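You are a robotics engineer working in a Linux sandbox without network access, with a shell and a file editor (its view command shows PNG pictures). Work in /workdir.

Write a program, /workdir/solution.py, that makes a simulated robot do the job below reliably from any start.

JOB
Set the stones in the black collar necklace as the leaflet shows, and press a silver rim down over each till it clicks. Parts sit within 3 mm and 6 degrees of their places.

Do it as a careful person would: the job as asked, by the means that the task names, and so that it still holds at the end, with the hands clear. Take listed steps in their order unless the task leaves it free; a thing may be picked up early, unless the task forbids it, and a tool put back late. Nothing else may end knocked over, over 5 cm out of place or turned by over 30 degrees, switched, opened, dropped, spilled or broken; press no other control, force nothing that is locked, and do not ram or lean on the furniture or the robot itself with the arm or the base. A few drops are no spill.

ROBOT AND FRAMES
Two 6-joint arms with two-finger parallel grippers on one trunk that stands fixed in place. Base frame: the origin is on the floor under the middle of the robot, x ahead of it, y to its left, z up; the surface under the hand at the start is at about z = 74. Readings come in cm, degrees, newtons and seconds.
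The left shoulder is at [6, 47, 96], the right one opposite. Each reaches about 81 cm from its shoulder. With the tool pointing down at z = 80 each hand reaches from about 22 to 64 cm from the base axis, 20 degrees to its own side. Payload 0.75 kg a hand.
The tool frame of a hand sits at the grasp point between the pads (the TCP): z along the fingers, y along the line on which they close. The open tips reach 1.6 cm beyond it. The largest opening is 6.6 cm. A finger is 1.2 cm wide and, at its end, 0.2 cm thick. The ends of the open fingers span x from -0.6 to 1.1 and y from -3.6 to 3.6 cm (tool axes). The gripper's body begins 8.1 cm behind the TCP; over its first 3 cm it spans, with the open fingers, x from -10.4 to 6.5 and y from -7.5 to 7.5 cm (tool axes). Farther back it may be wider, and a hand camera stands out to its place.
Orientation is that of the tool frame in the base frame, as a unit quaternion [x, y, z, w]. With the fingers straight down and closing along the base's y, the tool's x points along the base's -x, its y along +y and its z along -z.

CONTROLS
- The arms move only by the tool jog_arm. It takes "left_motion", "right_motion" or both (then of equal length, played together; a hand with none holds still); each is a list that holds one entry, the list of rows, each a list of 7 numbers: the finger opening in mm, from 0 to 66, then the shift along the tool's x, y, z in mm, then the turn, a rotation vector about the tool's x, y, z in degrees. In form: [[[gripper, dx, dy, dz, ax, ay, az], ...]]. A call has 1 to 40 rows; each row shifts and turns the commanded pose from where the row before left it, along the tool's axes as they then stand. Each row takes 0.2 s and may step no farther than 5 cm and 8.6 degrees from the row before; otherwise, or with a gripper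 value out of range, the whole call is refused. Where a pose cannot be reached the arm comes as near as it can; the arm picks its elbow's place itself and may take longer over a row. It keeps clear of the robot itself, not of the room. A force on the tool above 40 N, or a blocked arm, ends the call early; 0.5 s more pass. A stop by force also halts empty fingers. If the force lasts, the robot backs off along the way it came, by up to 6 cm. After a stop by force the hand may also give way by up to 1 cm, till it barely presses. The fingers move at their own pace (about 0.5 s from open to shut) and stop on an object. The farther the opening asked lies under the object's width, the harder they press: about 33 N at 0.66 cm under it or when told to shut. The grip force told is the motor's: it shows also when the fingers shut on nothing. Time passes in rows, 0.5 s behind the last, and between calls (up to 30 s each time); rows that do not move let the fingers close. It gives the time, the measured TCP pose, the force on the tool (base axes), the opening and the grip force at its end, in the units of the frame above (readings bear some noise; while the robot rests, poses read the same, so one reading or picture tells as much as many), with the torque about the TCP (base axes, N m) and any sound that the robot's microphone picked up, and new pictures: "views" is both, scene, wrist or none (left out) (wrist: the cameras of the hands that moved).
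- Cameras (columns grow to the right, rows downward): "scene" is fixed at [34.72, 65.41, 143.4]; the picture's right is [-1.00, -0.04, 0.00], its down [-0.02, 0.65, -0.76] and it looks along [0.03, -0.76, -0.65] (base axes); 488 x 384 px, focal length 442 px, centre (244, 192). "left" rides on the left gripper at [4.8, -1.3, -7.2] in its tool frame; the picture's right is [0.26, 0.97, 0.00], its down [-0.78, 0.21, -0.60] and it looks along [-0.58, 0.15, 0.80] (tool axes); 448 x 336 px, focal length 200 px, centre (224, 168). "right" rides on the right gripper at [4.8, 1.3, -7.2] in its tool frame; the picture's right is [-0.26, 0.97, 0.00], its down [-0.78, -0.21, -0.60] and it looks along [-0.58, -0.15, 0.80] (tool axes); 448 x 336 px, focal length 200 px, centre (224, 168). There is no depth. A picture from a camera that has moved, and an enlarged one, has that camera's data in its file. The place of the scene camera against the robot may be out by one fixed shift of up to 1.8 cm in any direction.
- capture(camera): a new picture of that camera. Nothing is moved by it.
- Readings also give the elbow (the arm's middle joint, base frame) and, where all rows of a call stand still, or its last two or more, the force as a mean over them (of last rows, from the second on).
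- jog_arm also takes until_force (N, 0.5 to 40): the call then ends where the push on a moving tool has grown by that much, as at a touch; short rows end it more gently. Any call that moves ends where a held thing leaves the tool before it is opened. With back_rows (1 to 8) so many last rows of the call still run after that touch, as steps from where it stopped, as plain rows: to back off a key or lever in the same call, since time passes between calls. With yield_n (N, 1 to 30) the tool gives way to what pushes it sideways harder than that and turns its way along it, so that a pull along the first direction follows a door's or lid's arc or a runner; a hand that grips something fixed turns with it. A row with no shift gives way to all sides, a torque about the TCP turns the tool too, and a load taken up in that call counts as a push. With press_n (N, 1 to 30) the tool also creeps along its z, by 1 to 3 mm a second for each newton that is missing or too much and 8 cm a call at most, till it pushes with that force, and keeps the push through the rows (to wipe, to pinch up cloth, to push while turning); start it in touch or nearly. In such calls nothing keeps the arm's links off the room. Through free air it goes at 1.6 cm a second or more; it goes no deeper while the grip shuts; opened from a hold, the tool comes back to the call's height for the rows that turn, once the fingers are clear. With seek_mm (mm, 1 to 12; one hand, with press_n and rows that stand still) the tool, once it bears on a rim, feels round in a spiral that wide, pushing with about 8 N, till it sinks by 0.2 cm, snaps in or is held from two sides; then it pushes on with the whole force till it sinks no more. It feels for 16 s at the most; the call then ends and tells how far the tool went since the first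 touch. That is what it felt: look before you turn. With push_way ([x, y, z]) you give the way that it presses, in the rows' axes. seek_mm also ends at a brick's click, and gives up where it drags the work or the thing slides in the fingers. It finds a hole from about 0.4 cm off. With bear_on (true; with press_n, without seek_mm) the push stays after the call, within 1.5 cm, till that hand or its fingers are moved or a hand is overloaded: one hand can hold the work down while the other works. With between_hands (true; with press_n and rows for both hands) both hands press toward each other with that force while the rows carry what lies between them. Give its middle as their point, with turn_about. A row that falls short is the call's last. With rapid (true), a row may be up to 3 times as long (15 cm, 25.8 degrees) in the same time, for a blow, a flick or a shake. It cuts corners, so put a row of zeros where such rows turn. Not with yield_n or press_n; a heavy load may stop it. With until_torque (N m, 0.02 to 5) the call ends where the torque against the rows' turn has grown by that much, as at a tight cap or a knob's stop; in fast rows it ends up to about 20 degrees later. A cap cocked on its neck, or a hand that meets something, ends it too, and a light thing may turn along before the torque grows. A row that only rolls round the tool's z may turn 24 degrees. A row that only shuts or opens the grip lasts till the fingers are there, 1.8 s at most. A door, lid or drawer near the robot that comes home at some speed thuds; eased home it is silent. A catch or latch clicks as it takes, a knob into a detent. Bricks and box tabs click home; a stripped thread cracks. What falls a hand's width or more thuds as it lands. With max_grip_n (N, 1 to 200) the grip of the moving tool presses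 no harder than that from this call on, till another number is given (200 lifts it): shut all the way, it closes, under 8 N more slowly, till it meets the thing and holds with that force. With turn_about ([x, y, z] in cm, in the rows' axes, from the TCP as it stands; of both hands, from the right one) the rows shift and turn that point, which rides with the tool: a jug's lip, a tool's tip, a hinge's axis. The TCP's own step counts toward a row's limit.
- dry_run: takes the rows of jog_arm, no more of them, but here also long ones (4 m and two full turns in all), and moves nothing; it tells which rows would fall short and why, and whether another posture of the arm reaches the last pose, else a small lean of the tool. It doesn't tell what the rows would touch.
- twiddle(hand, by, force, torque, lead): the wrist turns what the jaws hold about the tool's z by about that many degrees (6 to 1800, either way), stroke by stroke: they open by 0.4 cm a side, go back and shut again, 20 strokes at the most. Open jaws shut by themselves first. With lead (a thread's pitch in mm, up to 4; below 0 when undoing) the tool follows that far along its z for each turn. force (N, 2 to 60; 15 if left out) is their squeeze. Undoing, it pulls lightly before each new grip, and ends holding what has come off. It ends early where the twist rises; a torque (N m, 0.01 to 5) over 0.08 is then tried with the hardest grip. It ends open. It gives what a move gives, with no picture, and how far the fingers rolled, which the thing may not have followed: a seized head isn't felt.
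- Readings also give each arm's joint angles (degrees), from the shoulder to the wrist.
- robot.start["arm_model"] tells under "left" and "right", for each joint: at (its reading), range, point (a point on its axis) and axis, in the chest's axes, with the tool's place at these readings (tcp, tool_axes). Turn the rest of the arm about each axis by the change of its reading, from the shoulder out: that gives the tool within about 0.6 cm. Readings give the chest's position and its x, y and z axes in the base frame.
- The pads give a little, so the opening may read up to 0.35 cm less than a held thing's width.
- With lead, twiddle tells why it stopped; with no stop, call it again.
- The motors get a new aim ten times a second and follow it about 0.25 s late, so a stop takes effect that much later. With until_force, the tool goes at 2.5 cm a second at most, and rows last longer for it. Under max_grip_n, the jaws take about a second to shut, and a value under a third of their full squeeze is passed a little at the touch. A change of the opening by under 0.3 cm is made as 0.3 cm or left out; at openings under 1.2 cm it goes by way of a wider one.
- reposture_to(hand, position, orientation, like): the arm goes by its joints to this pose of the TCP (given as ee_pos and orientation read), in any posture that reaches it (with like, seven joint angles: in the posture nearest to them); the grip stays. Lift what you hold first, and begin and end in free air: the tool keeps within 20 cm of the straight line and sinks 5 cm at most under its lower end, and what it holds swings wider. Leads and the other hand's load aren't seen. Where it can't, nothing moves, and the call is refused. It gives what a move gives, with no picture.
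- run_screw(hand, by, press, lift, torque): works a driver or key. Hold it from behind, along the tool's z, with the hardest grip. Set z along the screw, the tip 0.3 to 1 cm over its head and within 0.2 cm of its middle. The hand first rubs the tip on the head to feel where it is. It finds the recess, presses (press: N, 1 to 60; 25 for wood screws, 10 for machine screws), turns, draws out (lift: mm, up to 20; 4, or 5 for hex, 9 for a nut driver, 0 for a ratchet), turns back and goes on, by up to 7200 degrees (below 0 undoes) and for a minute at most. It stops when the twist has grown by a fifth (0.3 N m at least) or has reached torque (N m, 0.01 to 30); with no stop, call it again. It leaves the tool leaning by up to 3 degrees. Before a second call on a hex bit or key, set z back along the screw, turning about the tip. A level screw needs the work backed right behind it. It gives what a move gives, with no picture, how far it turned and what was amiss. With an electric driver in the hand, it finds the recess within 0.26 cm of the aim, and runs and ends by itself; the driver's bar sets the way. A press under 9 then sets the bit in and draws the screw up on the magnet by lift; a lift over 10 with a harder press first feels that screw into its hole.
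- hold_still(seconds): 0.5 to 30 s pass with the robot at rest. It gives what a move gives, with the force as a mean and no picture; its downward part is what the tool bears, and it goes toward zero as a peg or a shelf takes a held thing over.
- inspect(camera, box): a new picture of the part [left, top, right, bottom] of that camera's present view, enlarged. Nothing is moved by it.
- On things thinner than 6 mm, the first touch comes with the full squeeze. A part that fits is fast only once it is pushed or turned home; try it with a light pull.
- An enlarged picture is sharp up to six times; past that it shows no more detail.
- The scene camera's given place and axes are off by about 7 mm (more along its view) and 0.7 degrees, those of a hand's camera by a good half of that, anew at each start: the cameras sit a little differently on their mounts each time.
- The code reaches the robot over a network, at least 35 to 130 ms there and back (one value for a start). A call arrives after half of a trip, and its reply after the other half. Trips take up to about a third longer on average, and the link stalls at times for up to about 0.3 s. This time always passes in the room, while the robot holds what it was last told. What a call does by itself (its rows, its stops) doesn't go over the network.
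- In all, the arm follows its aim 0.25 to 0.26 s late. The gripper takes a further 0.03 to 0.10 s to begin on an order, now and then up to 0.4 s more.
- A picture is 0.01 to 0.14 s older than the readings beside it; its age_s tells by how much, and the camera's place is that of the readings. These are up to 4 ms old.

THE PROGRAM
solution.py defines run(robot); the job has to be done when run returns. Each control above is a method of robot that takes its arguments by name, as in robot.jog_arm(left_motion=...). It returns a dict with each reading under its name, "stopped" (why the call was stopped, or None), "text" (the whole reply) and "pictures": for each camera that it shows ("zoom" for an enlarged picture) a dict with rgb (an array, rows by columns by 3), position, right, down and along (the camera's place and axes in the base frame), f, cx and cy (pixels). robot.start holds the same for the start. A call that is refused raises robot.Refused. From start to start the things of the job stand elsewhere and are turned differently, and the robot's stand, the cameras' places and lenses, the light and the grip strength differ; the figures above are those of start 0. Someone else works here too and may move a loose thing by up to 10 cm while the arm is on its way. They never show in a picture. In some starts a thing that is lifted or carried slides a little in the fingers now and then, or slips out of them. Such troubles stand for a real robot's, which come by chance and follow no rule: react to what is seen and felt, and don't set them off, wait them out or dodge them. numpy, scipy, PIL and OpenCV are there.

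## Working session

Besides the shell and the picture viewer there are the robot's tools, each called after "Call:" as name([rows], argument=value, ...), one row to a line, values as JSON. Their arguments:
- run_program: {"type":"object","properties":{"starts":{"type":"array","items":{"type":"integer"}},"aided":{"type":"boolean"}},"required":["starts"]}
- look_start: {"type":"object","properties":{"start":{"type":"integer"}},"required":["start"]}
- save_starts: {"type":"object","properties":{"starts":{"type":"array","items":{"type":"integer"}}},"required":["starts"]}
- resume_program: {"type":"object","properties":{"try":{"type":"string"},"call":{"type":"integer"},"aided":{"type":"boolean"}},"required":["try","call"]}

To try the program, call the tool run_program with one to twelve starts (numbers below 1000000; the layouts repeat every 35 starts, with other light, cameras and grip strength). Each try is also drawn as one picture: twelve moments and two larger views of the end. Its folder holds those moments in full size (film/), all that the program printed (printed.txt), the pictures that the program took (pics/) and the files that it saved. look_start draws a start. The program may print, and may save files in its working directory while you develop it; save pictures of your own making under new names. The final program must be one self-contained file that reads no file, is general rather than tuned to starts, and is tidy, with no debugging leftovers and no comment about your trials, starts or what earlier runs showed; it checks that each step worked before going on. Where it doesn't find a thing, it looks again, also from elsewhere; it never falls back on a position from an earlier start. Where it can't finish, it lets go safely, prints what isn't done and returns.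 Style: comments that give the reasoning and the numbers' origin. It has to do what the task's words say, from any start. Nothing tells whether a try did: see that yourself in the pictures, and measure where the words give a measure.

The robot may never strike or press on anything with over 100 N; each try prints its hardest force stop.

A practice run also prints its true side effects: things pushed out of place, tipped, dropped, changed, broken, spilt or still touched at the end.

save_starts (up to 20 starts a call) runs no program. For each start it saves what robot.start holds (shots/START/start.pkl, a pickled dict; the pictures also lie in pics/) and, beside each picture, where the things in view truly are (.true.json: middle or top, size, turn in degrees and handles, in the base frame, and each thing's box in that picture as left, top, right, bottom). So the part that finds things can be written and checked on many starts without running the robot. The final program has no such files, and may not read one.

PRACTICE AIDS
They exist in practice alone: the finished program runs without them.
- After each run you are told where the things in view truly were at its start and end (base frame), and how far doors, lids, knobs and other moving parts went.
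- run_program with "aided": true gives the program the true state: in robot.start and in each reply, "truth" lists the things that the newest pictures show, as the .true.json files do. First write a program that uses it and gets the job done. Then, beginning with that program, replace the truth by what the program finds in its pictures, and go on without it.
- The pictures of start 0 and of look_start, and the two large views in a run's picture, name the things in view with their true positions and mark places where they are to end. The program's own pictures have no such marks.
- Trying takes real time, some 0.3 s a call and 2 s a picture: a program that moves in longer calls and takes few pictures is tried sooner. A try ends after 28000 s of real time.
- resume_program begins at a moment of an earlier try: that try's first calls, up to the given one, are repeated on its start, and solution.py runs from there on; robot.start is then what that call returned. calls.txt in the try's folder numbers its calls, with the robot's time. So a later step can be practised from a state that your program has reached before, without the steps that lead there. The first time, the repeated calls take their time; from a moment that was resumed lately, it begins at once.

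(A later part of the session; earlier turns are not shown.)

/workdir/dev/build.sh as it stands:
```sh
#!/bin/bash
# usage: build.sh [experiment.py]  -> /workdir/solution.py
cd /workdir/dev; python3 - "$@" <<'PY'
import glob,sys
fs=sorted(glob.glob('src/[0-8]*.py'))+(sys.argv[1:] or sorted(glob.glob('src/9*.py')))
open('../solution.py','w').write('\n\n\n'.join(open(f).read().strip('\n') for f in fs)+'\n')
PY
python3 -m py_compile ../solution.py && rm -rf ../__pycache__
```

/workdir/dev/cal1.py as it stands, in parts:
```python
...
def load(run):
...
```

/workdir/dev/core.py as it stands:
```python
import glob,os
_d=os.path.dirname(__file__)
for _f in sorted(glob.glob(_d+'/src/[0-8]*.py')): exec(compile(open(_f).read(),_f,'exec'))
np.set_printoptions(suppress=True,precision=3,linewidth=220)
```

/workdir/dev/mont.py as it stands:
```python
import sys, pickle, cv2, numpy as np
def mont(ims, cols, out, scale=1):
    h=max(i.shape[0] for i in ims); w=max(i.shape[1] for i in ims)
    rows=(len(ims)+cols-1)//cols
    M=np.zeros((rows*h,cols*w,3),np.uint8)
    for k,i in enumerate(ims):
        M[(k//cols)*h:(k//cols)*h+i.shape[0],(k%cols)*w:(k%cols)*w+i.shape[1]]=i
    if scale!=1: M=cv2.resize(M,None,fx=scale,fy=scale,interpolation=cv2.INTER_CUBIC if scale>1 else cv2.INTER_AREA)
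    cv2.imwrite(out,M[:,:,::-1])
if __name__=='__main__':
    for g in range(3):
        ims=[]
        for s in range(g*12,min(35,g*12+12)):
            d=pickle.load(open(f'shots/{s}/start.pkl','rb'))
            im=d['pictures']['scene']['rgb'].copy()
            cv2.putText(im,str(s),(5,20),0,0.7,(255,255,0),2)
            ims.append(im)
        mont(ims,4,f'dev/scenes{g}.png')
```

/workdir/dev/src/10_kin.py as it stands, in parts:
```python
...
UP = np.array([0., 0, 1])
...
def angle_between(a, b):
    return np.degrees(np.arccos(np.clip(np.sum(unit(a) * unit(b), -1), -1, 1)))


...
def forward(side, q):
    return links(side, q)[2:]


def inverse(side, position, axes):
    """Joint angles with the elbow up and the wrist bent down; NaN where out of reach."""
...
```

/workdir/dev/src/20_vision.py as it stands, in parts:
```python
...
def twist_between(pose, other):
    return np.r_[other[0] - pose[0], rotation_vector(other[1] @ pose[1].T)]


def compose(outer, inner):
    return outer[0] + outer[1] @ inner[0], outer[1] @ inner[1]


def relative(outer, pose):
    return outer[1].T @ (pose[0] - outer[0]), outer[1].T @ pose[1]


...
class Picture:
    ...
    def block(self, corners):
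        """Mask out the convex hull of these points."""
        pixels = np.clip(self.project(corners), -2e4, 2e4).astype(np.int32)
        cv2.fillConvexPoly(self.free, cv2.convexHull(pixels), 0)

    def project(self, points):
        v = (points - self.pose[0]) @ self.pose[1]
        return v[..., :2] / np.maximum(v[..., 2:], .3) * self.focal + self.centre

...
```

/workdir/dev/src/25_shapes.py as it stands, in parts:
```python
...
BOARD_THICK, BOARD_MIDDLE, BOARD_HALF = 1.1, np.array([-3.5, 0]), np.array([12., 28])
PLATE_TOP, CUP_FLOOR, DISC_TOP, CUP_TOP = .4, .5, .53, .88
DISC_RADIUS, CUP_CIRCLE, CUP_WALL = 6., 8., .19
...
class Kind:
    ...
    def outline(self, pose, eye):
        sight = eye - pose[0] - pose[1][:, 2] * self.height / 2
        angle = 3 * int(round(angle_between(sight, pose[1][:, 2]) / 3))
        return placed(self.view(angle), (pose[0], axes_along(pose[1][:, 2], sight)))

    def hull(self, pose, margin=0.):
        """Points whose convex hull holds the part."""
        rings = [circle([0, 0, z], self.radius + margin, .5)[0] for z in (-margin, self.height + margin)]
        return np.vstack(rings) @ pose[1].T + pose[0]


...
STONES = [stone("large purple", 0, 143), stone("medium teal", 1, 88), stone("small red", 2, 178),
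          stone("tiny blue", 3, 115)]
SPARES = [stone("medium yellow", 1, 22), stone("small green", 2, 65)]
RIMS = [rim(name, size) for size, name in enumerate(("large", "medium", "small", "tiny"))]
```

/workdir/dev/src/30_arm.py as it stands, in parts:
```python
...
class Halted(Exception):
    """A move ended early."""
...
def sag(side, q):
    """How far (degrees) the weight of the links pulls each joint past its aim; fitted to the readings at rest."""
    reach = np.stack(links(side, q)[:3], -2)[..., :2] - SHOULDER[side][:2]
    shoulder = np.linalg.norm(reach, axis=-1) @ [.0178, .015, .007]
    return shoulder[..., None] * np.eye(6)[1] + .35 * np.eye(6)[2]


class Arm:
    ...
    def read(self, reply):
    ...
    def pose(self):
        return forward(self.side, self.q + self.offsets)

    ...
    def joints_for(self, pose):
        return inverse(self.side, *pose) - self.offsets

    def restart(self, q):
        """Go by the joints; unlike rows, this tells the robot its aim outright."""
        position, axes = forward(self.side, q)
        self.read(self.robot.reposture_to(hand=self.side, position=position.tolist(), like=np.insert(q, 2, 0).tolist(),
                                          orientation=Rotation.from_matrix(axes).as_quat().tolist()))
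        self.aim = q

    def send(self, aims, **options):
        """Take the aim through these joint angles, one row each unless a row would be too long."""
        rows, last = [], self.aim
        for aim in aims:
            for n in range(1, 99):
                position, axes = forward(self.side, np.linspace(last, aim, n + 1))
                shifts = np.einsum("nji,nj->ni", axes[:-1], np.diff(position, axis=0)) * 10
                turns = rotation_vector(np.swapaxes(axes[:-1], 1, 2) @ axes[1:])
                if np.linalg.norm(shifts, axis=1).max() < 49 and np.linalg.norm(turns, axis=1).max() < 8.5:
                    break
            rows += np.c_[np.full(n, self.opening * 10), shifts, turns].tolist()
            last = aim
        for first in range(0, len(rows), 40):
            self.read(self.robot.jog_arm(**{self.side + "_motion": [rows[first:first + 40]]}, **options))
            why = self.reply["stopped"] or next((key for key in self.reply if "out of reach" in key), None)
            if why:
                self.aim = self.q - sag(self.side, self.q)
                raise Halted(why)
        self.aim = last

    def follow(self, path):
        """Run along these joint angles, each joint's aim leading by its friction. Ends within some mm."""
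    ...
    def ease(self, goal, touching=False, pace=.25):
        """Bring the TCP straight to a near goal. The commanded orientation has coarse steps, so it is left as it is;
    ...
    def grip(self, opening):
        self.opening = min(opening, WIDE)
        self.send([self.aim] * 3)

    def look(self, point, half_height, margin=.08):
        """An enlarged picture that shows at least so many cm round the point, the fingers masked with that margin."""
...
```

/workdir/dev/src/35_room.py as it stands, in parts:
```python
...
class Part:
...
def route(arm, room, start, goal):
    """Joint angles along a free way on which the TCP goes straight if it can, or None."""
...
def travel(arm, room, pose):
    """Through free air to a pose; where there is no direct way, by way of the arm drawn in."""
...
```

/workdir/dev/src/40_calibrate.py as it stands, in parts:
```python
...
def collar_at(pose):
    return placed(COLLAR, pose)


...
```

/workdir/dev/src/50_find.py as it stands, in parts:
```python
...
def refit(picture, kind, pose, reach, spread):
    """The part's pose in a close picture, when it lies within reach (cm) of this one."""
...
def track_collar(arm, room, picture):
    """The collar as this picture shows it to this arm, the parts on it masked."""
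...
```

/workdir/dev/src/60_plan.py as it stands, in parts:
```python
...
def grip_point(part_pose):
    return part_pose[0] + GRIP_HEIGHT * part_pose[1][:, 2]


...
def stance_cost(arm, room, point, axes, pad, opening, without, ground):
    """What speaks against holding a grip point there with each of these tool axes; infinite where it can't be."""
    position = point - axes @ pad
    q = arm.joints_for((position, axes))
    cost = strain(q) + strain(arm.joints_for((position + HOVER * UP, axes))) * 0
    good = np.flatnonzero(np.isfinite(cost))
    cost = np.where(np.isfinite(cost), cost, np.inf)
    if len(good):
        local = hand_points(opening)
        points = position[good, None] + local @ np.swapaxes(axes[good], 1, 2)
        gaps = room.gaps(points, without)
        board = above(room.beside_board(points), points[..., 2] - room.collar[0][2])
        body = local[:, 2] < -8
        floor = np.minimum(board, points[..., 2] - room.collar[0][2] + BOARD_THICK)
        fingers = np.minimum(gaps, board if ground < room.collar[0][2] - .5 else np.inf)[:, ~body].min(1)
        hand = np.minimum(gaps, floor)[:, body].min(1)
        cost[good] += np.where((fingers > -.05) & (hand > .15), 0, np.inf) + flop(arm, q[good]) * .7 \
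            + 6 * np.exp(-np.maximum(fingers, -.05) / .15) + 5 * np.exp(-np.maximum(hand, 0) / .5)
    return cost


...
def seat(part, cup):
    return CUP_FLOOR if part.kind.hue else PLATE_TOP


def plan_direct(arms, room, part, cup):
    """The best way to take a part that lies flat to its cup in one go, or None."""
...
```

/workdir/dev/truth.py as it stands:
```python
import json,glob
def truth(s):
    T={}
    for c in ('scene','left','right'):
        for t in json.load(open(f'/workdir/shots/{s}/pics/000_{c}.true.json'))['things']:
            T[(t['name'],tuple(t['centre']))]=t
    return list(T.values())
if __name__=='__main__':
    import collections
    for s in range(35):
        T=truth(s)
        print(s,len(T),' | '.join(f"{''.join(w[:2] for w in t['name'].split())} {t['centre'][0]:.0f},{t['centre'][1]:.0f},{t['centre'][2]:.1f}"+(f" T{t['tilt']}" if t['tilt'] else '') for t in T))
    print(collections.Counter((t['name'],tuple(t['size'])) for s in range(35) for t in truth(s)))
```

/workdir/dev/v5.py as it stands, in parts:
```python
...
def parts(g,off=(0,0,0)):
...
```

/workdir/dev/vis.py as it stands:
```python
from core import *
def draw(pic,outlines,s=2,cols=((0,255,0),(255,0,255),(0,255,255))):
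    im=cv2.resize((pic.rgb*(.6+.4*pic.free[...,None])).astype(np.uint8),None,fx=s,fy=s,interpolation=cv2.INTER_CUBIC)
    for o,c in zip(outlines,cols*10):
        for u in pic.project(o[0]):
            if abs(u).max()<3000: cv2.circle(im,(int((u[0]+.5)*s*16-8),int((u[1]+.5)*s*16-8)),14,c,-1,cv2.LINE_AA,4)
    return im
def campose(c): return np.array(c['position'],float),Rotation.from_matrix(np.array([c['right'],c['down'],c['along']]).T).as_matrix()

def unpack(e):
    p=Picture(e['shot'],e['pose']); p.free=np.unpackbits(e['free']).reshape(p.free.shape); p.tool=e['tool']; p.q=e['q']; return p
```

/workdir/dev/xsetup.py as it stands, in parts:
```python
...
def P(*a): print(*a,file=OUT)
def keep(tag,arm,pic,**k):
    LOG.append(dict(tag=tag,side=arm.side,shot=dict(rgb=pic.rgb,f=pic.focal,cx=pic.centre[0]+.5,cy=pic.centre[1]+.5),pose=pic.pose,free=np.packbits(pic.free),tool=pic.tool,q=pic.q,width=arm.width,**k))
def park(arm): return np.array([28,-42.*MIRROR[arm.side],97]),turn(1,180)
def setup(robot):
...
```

View /workdir/dev/m.png

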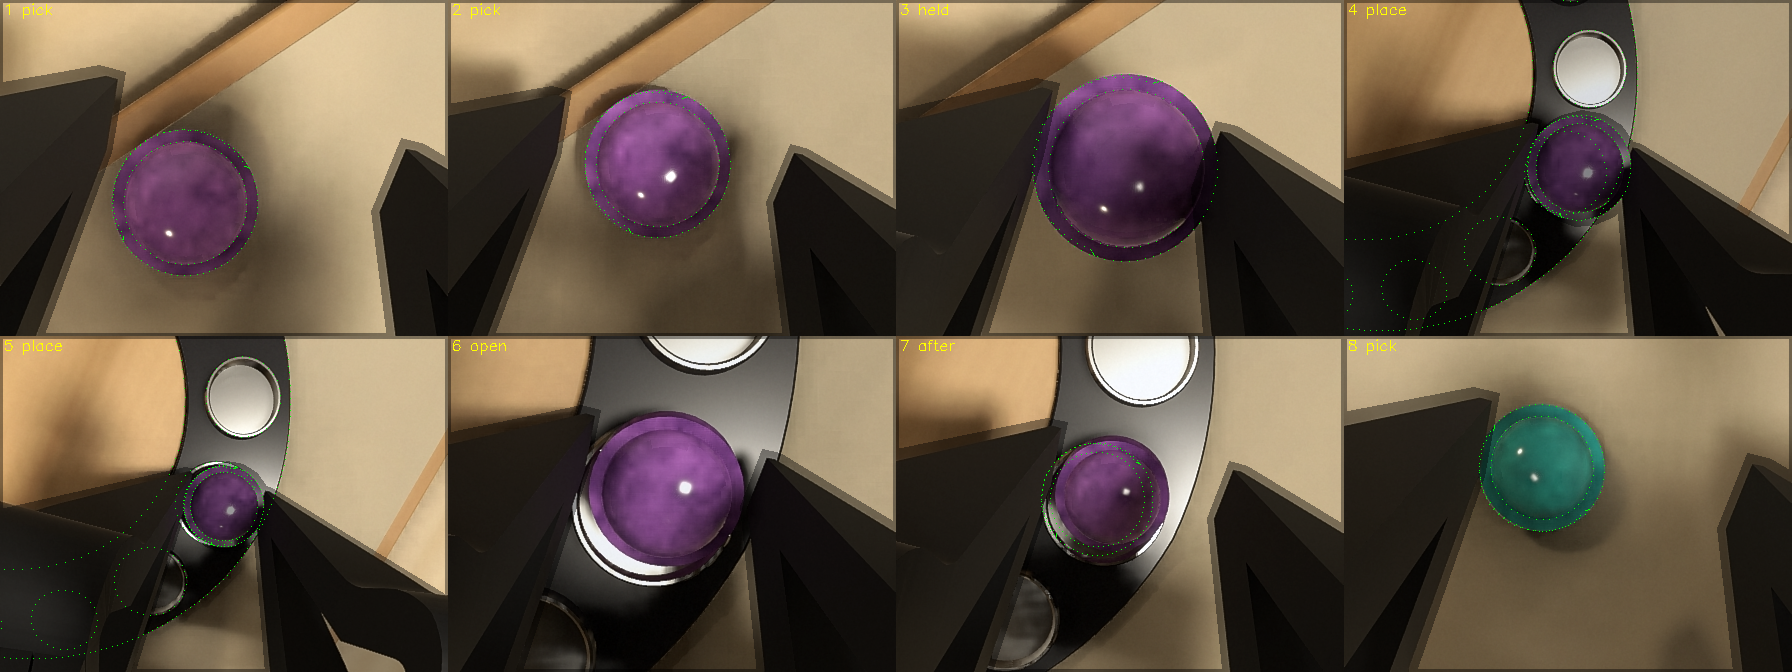

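```bash
cd /workdir/dev; cat > t3.py <<'E'
from vis import *
import pickle
from mont import mont
L=pickle.load(open('../runs/017_start21/log.pkl','rb'))
ims=[]
for e in L:
    if e['tag']=='place':
        p=unpack(e); print(e['side'],e['width'],p.focal,p.centre)
        g=(255*(p.rgb/255.)**.5).astype(np.uint8).copy()
        c,_=cv2.findContours(1-p.free,cv2.RETR_LIST,cv2.CHAIN_APPROX_NONE); cv2.drawContours(g,c,-1,(0,255,0),1)
        ims.append(g)
s=pickle.load(open('../shots/21/start.pkl','rb'))
for h in ('left','right'): ims.append((255*(s['pictures'][h]['rgb']/255.)**.5).astype(np.uint8))
mont([ims[0],ims[4],ims[6],ims[8],ims[-2],ims[-1]],3,'m.png',1.3)
E
python3 t3.py
```

```text
left 2.46 406.5 [230.6 219.2]
left 2.46 314.1 [220.4 209.8]
left 2.06 403.4 [237.6 214.8]
left 2.06 320.8 [225.9 209.1]
left 2.06 408.3 [241.8 203.1]
left 2.06 327.9 [231.7 202.7]
left 1.78 410.2 [230.7 200.2]
left 1.78 317.4 [225.9 200.7]
right 2.59 345.5 [227.8 230.4]
right 2.59 296.8 [235.3 220. ]
```

View /workdir/dev/m.png

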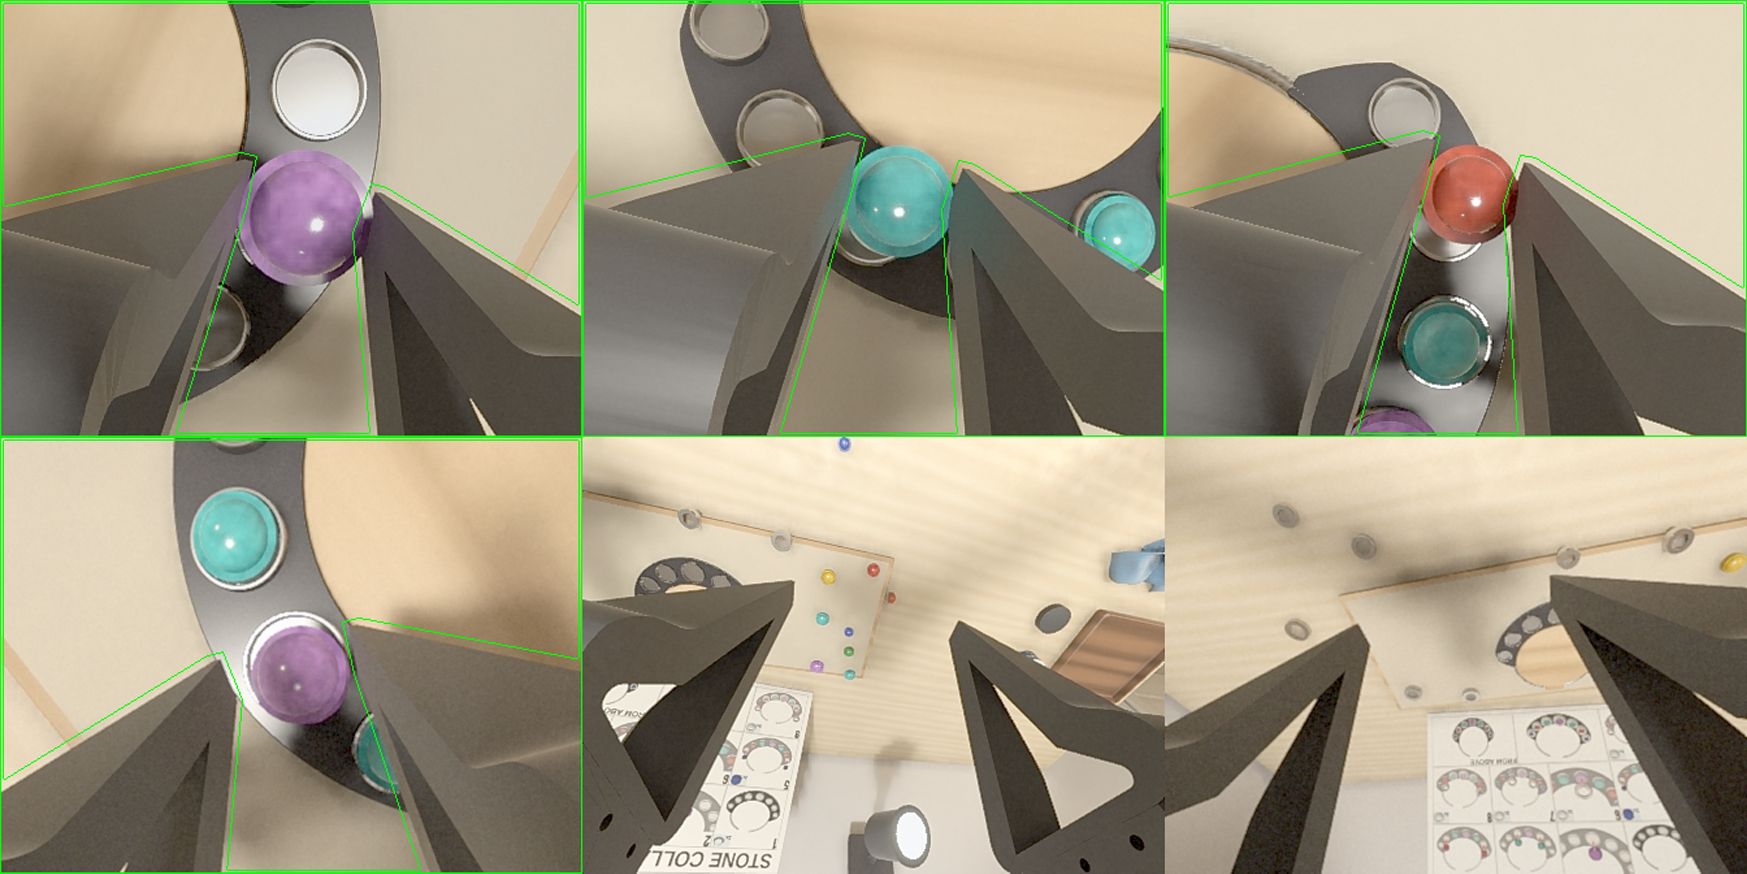

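```bash
cd /workdir/dev; sed -i 's/PLATE_TOP, CUP_FLOOR, DISC_TOP, CUP_TOP = .4, .5, .53, .88/PLATE_TOP, CUP_FLOOR, DISC_TOP, CUP_TOP = .4, .4, .53, .88/' src/25_shapes.py
sed -i 's/ + strain(arm.joints_for((position + HOVER \* UP, axes))) \* 0//' src/60_plan.py
python3 - <<'E'
s=open('src/30_arm.py').read()
s=s.replace("""                self.aim = self.q - sag(self.side, self.q)
                raise Halted(why)""","""                self.aim = self.q.copy()
                raise Halted(why)""")
open('src/30_arm.py','w').write(s)
E
cat > x14.py <<'E'
N=[0]
def snap(pic,outs,name):
    im=np.ascontiguousarray((255*(pic.rgb/255.)**.7).astype(np.uint8))
    for o in outs:
        for u in pic.project(o[0]):
            if 0<=u[0]<447 and 0<=u[1]<335: im[int(u[1]+.5),int(u[0]+.5)]=(0,255,0)
    N[0]+=1; cv2.putText(im,'%d %s'%(N[0],name),(3,14),0,.5,(255,0,0),1); cv2.imwrite('s%03d.png'%N[0],im[:,:,::-1]); return N[0]
def tr(a,p):
    T=[t for t in a.reply.get('truth',[]) if t['name'].startswith(p.kind.name.split()[0]) and t['name'].endswith(p.kind.name.split()[-1])]
    return [(t['centre'],t['tilt']) for t in T if np.linalg.norm(np.array(t['centre'])-a.pose[0])<3]
KEYS=set()
def st(a):
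    r=a.reply; h=a.side; new=[(k,r[k]) for k in r if k not in KEYS or (k=='stopped' and r[k]) or 'sound' in k or 'heard' in k]; KEYS.update(r)
    return 't %.1f F %s w %.2f gf %.0f %s'%(r['time'],np.array(r.get(h+'_mean force',r[h+'_wrist_force'])).round(0),a.width,r[h+'_grasp_force'],[n for n in new if n[0] not in('text','truth','pictures')] if len(new)<8 else '')
def down(a,room,pose):
    a.follow(route(a,room,a.q,a.joints_for(pose)))
def press(a,rows=3,**o):
    way=(a.pose[1].T@-UP).tolist(); q0=a.q.copy(); p0,R0=forward(a.side,a.aim); z0=a.pose[0]
    a.read(a.robot.jog_arm(**{a.side+'_motion':[[[a.opening*10,0,0,0,0,0,0]]*rows]},push_way=way,**o))
    P('   TEXT',o,' | '.join(l for l in a.reply['text'].split('\n') if not l.startswith(('left_','right_','chest','truth','time')))[:500])
    a.aim=inverse(a.side,p0+a.pose[0]-z0,R0)
def do(arms,room,part,cup):
    pl=plan_direct(arms,room,part,cup); k=part.kind
    if pl is None: P(k.name,'no plan'); return False
    a=pl.arm; P('##',k.name,cup.angle,a.side,'cost %.1f'%pl.cost,'lean %.0f'%angle_between(pl.pick_axes[:,2],-UP),pl.pad)
    for o in arms:
        if o is not a and abs(o.pose[0][1])<35: travel(o,room,park(o))
    at=lambda R,h=0:(grip_point(part.pose)-R@pl.pad+h*UP,R)
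    a.opening=pl.opening; travel(a,room,at(pl.pick_axes,4))
    for h in (1.3,.5):
        pic=a.look(part.middle,3); f=refit(pic,k,part.pose,1.2,[.4,.4,.4,1,1,1]); keep('pick',a,pic,fit=f.pose,kind=k.name)
        P(' fit %.1f/%.1f'%(f.matched,f.length),f.pose[0]-part.pose[0],'z %.2f'%f.pose[0][2],snap(pic,[k.outline(f.pose,pic.pose[0])],'pick')); part.pose=(f.pose[0],np.eye(3))
        if f.matched<.4*f.length: return False
        if h>1: down(a,room,at(pl.pick_axes,h))
    for h in (.5,0): a.ease(at(a.pose[1],h)[0])
    P(' err',at(a.pose[1])[0]-a.pose[0]); a.grip(2*k.radius-.8); P(' shut',st(a),tr(a,part)); held=relative(a.pose,part.pose); held[0][1]=0
    a.ease(a.pose[0]+.6*UP); down(a,room,(a.pose[0]+3*UP,a.pose[1]))
    def inhand(pic,held):
        f=refit(pic,k,compose(pic.tool,held),.4,[.15,.15,.15,4,4,4]); return relative(pic.tool,f.pose),f
    pic=a.look(compose(a.pose,held)[0],2.5); h0=held; held,f=inhand(pic,held); P(' held %.1f/%.1f'%(f.matched,f.length),twist_between(h0,held),snap(pic,[k.outline(f.pose,pic.pose[0])],'held')); keep('held',a,pic,fit=f.pose,kind=k.name)
    S=dict(collar=room.collar,held=held)
    goal=lambda R,h:(cup.pose(S['collar'],seat(part,cup)+h)[0]-R@S['held'][0],R)
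    def measure(tag):
        b=a.pose[0]-goal(a.pose[1],0)[0]; s=st(a); t=tr(a,part)
        pic=a.look(cup.pose(S['collar'],1)[0],6); S['held'],f=inhand(pic,S['held']); keep('place',a,pic,fit=f.pose,kind=k.name); pic.block(k.hull(f.pose,.05)); fc=track_collar(a,room,pic); S['collar']=fc.pose
        e=f.pose[0]-cup.pose(fc.pose,seat(part,cup))[0]; n=snap(pic,[k.outline(f.pose,pic.pose[0]),collar_at(fc.pose)],tag)
        P(' %3d %-6s'%(n,tag),b,'seen',e,'tilt %.0f'%angle_between(f.pose[1][:,2],fc.pose[1][:,2]),'%.2f %.2f'%(f.matched/f.length,fc.matched/fc.length),s,t); return e
    travel(a,room,goal(pl.place_axes,3.5)); measure('high'); down(a,room,goal(pl.place_axes,1.2 if k.hue else 1.8)); measure('near')
    for i in range(4):
        a.ease(goal(a.pose[1],.78)[0]); e=measure('hover')
        if np.hypot(*e[:2])<.06: break
    a.ease(goal(a.pose[1],.25)[0],touching=True); e=measure('down')
    if e[2]>.4:
        press(a,seek_mm=3,press_n=9); e=measure('seek')
    if not k.hue:
        for F in (8,14,20,26,30):
            press(a,rows=5,press_n=F); txt=a.reply['text']; e=measure('p%d'%F)
            if 'click' in txt or a.reply['stopped']: break
    a.grip(2*k.radius+.4); P(' open',st(a),tr(a,part))
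    a.ease(a.pose[0]+.9*UP,touching=True); P(' up',a.pose[0]-goal(a.pose[1],0)[0],tr(a,part)); down(a,room,(a.pose[0]+3*UP,a.pose[1])); a.restart(a.q-sag(a.side,a.q))
    part.cup=cup; part.pose=cup.pose(room.collar,seat(part,cup))
    if k.hue: cup.stone=part
    pic=a.look(cup.pose(room.collar,1)[0],4); keep('after',a,pic,fit=part.pose,kind=k.name); P(' after',snap(pic,[],'after'),'t',a.reply['time'])
    return True
def run(robot):
    arms,room=setup(robot); K={k.name.replace(' rim',' silver rim'):k for k in STONES+RIMS+SPARES}
    for t in robot.start['truth']:
        if t['name'] in K: k=K[t['name']]; p=Part(k,(np.array(t['centre'])-k.height/2*UP,np.eye(3))); p.flat=t['tilt']<3; room.parts.append(p)
    try:
      for k in STONES[:3]+RIMS[:3]:
        for cup in room.cups:
            if cup.size==k.size and (cup.stone is None)==bool(k.hue):
                for p in room.parts:
                    if p.kind is k and p.flat and not p.cup:
                        try:
                            if do(arms,room,p,cup): break
                        except Halted as h: P('HALT',h); raise
    finally: pickle.dump(LOG,open('log.pkl','wb'))
    for a in arms: travel(a,room,park(a))
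E
./build.sh xsetup.py x14.py; python3 truth.py | head -35 | cut -c1-330 | awk '{n=gsub(/ T[0-9]+/,"&"); print $1,$2,n}' | tr '\n' ';'
```

```text
0 16 4;1 16 3;2 16 3;3 16 3;4 16 1;5 16 1;6 16 1;7 16 1;8 16 2;9 16 2;10 16 1;11 16 1;12 16 4;13 16 0;14 16 1;15 16 3;16 16 2;17 16 0;18 16 1;19 16 1;20 16 3;21 16 1;22 16 2;23 16 1;24 16 2;25 16 1;26 16 0;27 16 3;28 16 2;29 16 1;30 16 2;31 16 2;32 16 0;33 16 2;34 16 3;
```

Call:
run_program(starts=[13,17], aided=true)

```text
start 13: the program ran to its end; ended at 514 s after 317 calls; force stops 3, the hardest at 40 N; side effects: none; picture: runs/018_start13/film.png
truly, at the start (base frame, cm): large purple stone middle [52.4, 36.0, 74.7], turned 110.0 degrees; medium teal stone middle [26.0, 28.9, 74.6], turned 49.0 degrees; medium teal stone middle [47.7, -8.5, 75.7], turned -78.0 degrees; small red stone middle [63.5, 25.4, 75.7], turned -80.0 degrees; small red stone middle [48.7, 41.7, 74.6], turned -118.0 degrees; tiny blue stone middle [42.6, -13.1, 75.6], turned -53.0 degrees; tiny blue stone middle [36.3, 19.3, 74.5], turned 152.0 degrees; large silver rim middle [36.7, 0.2, 74.4], turned -18.0 degrees; medium silver rim middle [61.2, -22.9, 75.5], turned 118.0 degrees; medium silver rim middle [59.0, -8.5, 75.5], turned -90.0 degrees; small silver rim middle [35.5, -12.9, 74.4], turned -51.0 degrees; small silver rim middle [43.8, -19.0, 75.5], turned 26.0 degrees; tiny silver rim middle [55.8, -27.3, 74.4], turned -143.0 degrees; tiny silver rim middle [59.4, -13.9, 75.5], turned 77.0 degrees; medium yellow stone middle [46.0, 23.8, 75.7], turned -90.0 degrees; black collar necklace middle [55.2, 5.0, 75.5], turned -90.0 degrees
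truly, at the end (base frame, cm): large purple stone middle [49.1, 4.4, 76.2], turned -11.0 degrees; medium teal stone middle [51.8, 3.5, 76.2], turned 166.0 degrees; medium teal stone middle [49.9, 8.0, 76.1], turned -3.0 degrees; small red stone middle [52.4, -1.7, 76.1], turned -107.0 degrees; small red stone middle [52.0, 10.7, 76.1], turned 143.0 degrees; tiny blue stone middle [42.6, -13.3, 75.6], turned -54.0 degrees; tiny blue stone middle [36.3, 19.3, 74.5], turned 152.0 degrees; large silver rim middle [49.2, 4.4, 76.1], turned -57.0 degrees; medium silver rim middle [50.1, 0.9, 76.1], turned 145.0 degrees; medium silver rim middle [61.8, -9.9, 75.5], turned -89.0 degrees; small silver rim middle [52.3, -1.6, 75.9], turned -44.0 degrees; small silver rim middle [43.7, -19.3, 75.5], turned 26.0 degrees; tiny silver rim middle [55.8, -27.3, 74.4], turned -143.0 degrees; tiny silver rim middle [59.4, -14.2, 75.5], turned 77.0 degrees; medium yellow stone middle [46.1, 23.6, 75.7], turned -90.0 degrees; small green stone middle [59.1, 28.8, 75.7], turned -90.0 degrees

start 17: the program crashed; ended at 157 s after 76 calls; force stops 0; side effects: none; picture: runs/018_start17/film.png
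truly, at the start (base frame, cm): large purple stone middle [42.2, -5.6, 75.8], turned 176.0 degrees; medium teal stone middle [45.4, 21.6, 75.7], turned 141.0 degrees; medium teal stone middle [41.6, 8.6, 75.7], turned 89.0 degrees; small red stone middle [32.1, 15.9, 74.6], turned 64.0 degrees; small red stone middle [63.4, 6.4, 75.7], turned 17.0 degrees; tiny blue stone middle [52.7, 22.9, 75.6], turned 38.0 degrees; tiny blue stone middle [59.9, 6.6, 75.6], turned -127.0 degrees; large silver rim middle [35.1, -10.6, 74.4], turned 77.0 degrees; medium silver rim middle [57.7, -28.8, 75.5], turned -47.0 degrees; medium silver rim middle [51.9, -40.4, 74.4], turned 27.0 degrees; small silver rim middle [63.6, -19.4, 75.5], turned -117.0 degrees; small silver rim middle [36.5, 7.8, 74.4], turned -164.0 degrees; tiny silver rim middle [33.7, -16.9, 74.4], turned -135.0 degrees; tiny silver rim middle [44.6, -32.5, 75.5], turned -24.0 degrees; medium yellow stone middle [46.0, 13.8, 75.7], turned -90.0 degrees; black collar necklace middle [55.2, -5.0, 75.5], turned -90.0 degrees
truly, at the end (base frame, cm): large purple stone middle [48.5, -5.2, 76.2], turned -86.0 degrees; medium teal stone middle [44.8, 21.4, 75.7], turned 141.0 degrees; medium teal stone middle [53.2, -6.2, 76.2], turned -82.0 degrees; small red stone middle [32.1, 15.9, 74.6], turned 64.0 degrees; small red stone middle [62.9, 6.3, 75.7], turned 18.0 degrees; tiny blue stone middle [52.1, 22.7, 75.6], turned 38.0 degrees; tiny blue stone middle [59.4, 6.5, 75.6], turned -127.0 degrees; large silver rim middle [35.1, -10.6, 74.4], turned 77.0 degrees; medium silver rim middle [57.3, -28.9, 75.5], turned -47.0 degrees; medium silver rim middle [51.9, -40.4, 74.4], turned 27.0 degrees; small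 silver rim middle [63.1, -19.5, 75.5], turned -116.0 degrees; small silver rim middle [36.5, 7.8, 74.4], turned -164.0 degrees; tiny silver rim middle [33.7, -16.9, 74.4], turned -135.0 degrees; black collar necklace middle [54.6, -5.2, 75.5], turned -90.0 degrees; collar stone board middle [52.9, -5.2, 74.8], turned -90.0 degrees; medium yellow stone middle [45.4, 13.6, 75.7], turned -90.0 degrees
Traceback (most recent call last):
  File "solution.py", line 1059, in run
    if do(arms,room,p,cup): break
       ~~^^^^^^^^^^^^^^^^^
  File "solution.py", line 1031, in do
    travel(a,room,goal(pl.place_axes,3.5)); measure('high'); down(a,room,goal(pl.place_axes,1.2 if k.hue else 1.8)); measure('near')
    ~~~~~~^^^^^^^^^^^^^^^^^^^^^^^^^^^^^^^^
  File "solution.py", line 745, in travel
    arm.follow(path)
    ~~~~~~~~~~^^^^^^
  File "solution.py", line 519, in follow
    self.send([*aims, aims[-1], aims[-1], rest])
    ~~~~~~~~~^^^^^^^^^^^^^^^^^^^^^^^^^^^^^^^^^^^
  File "solution.py", line 506, in send
    raise Halted(why)
<run_path>.Halted: stopped in row 37 (right hand): the held thing left the tool; the commanded pose is now the measured one
```

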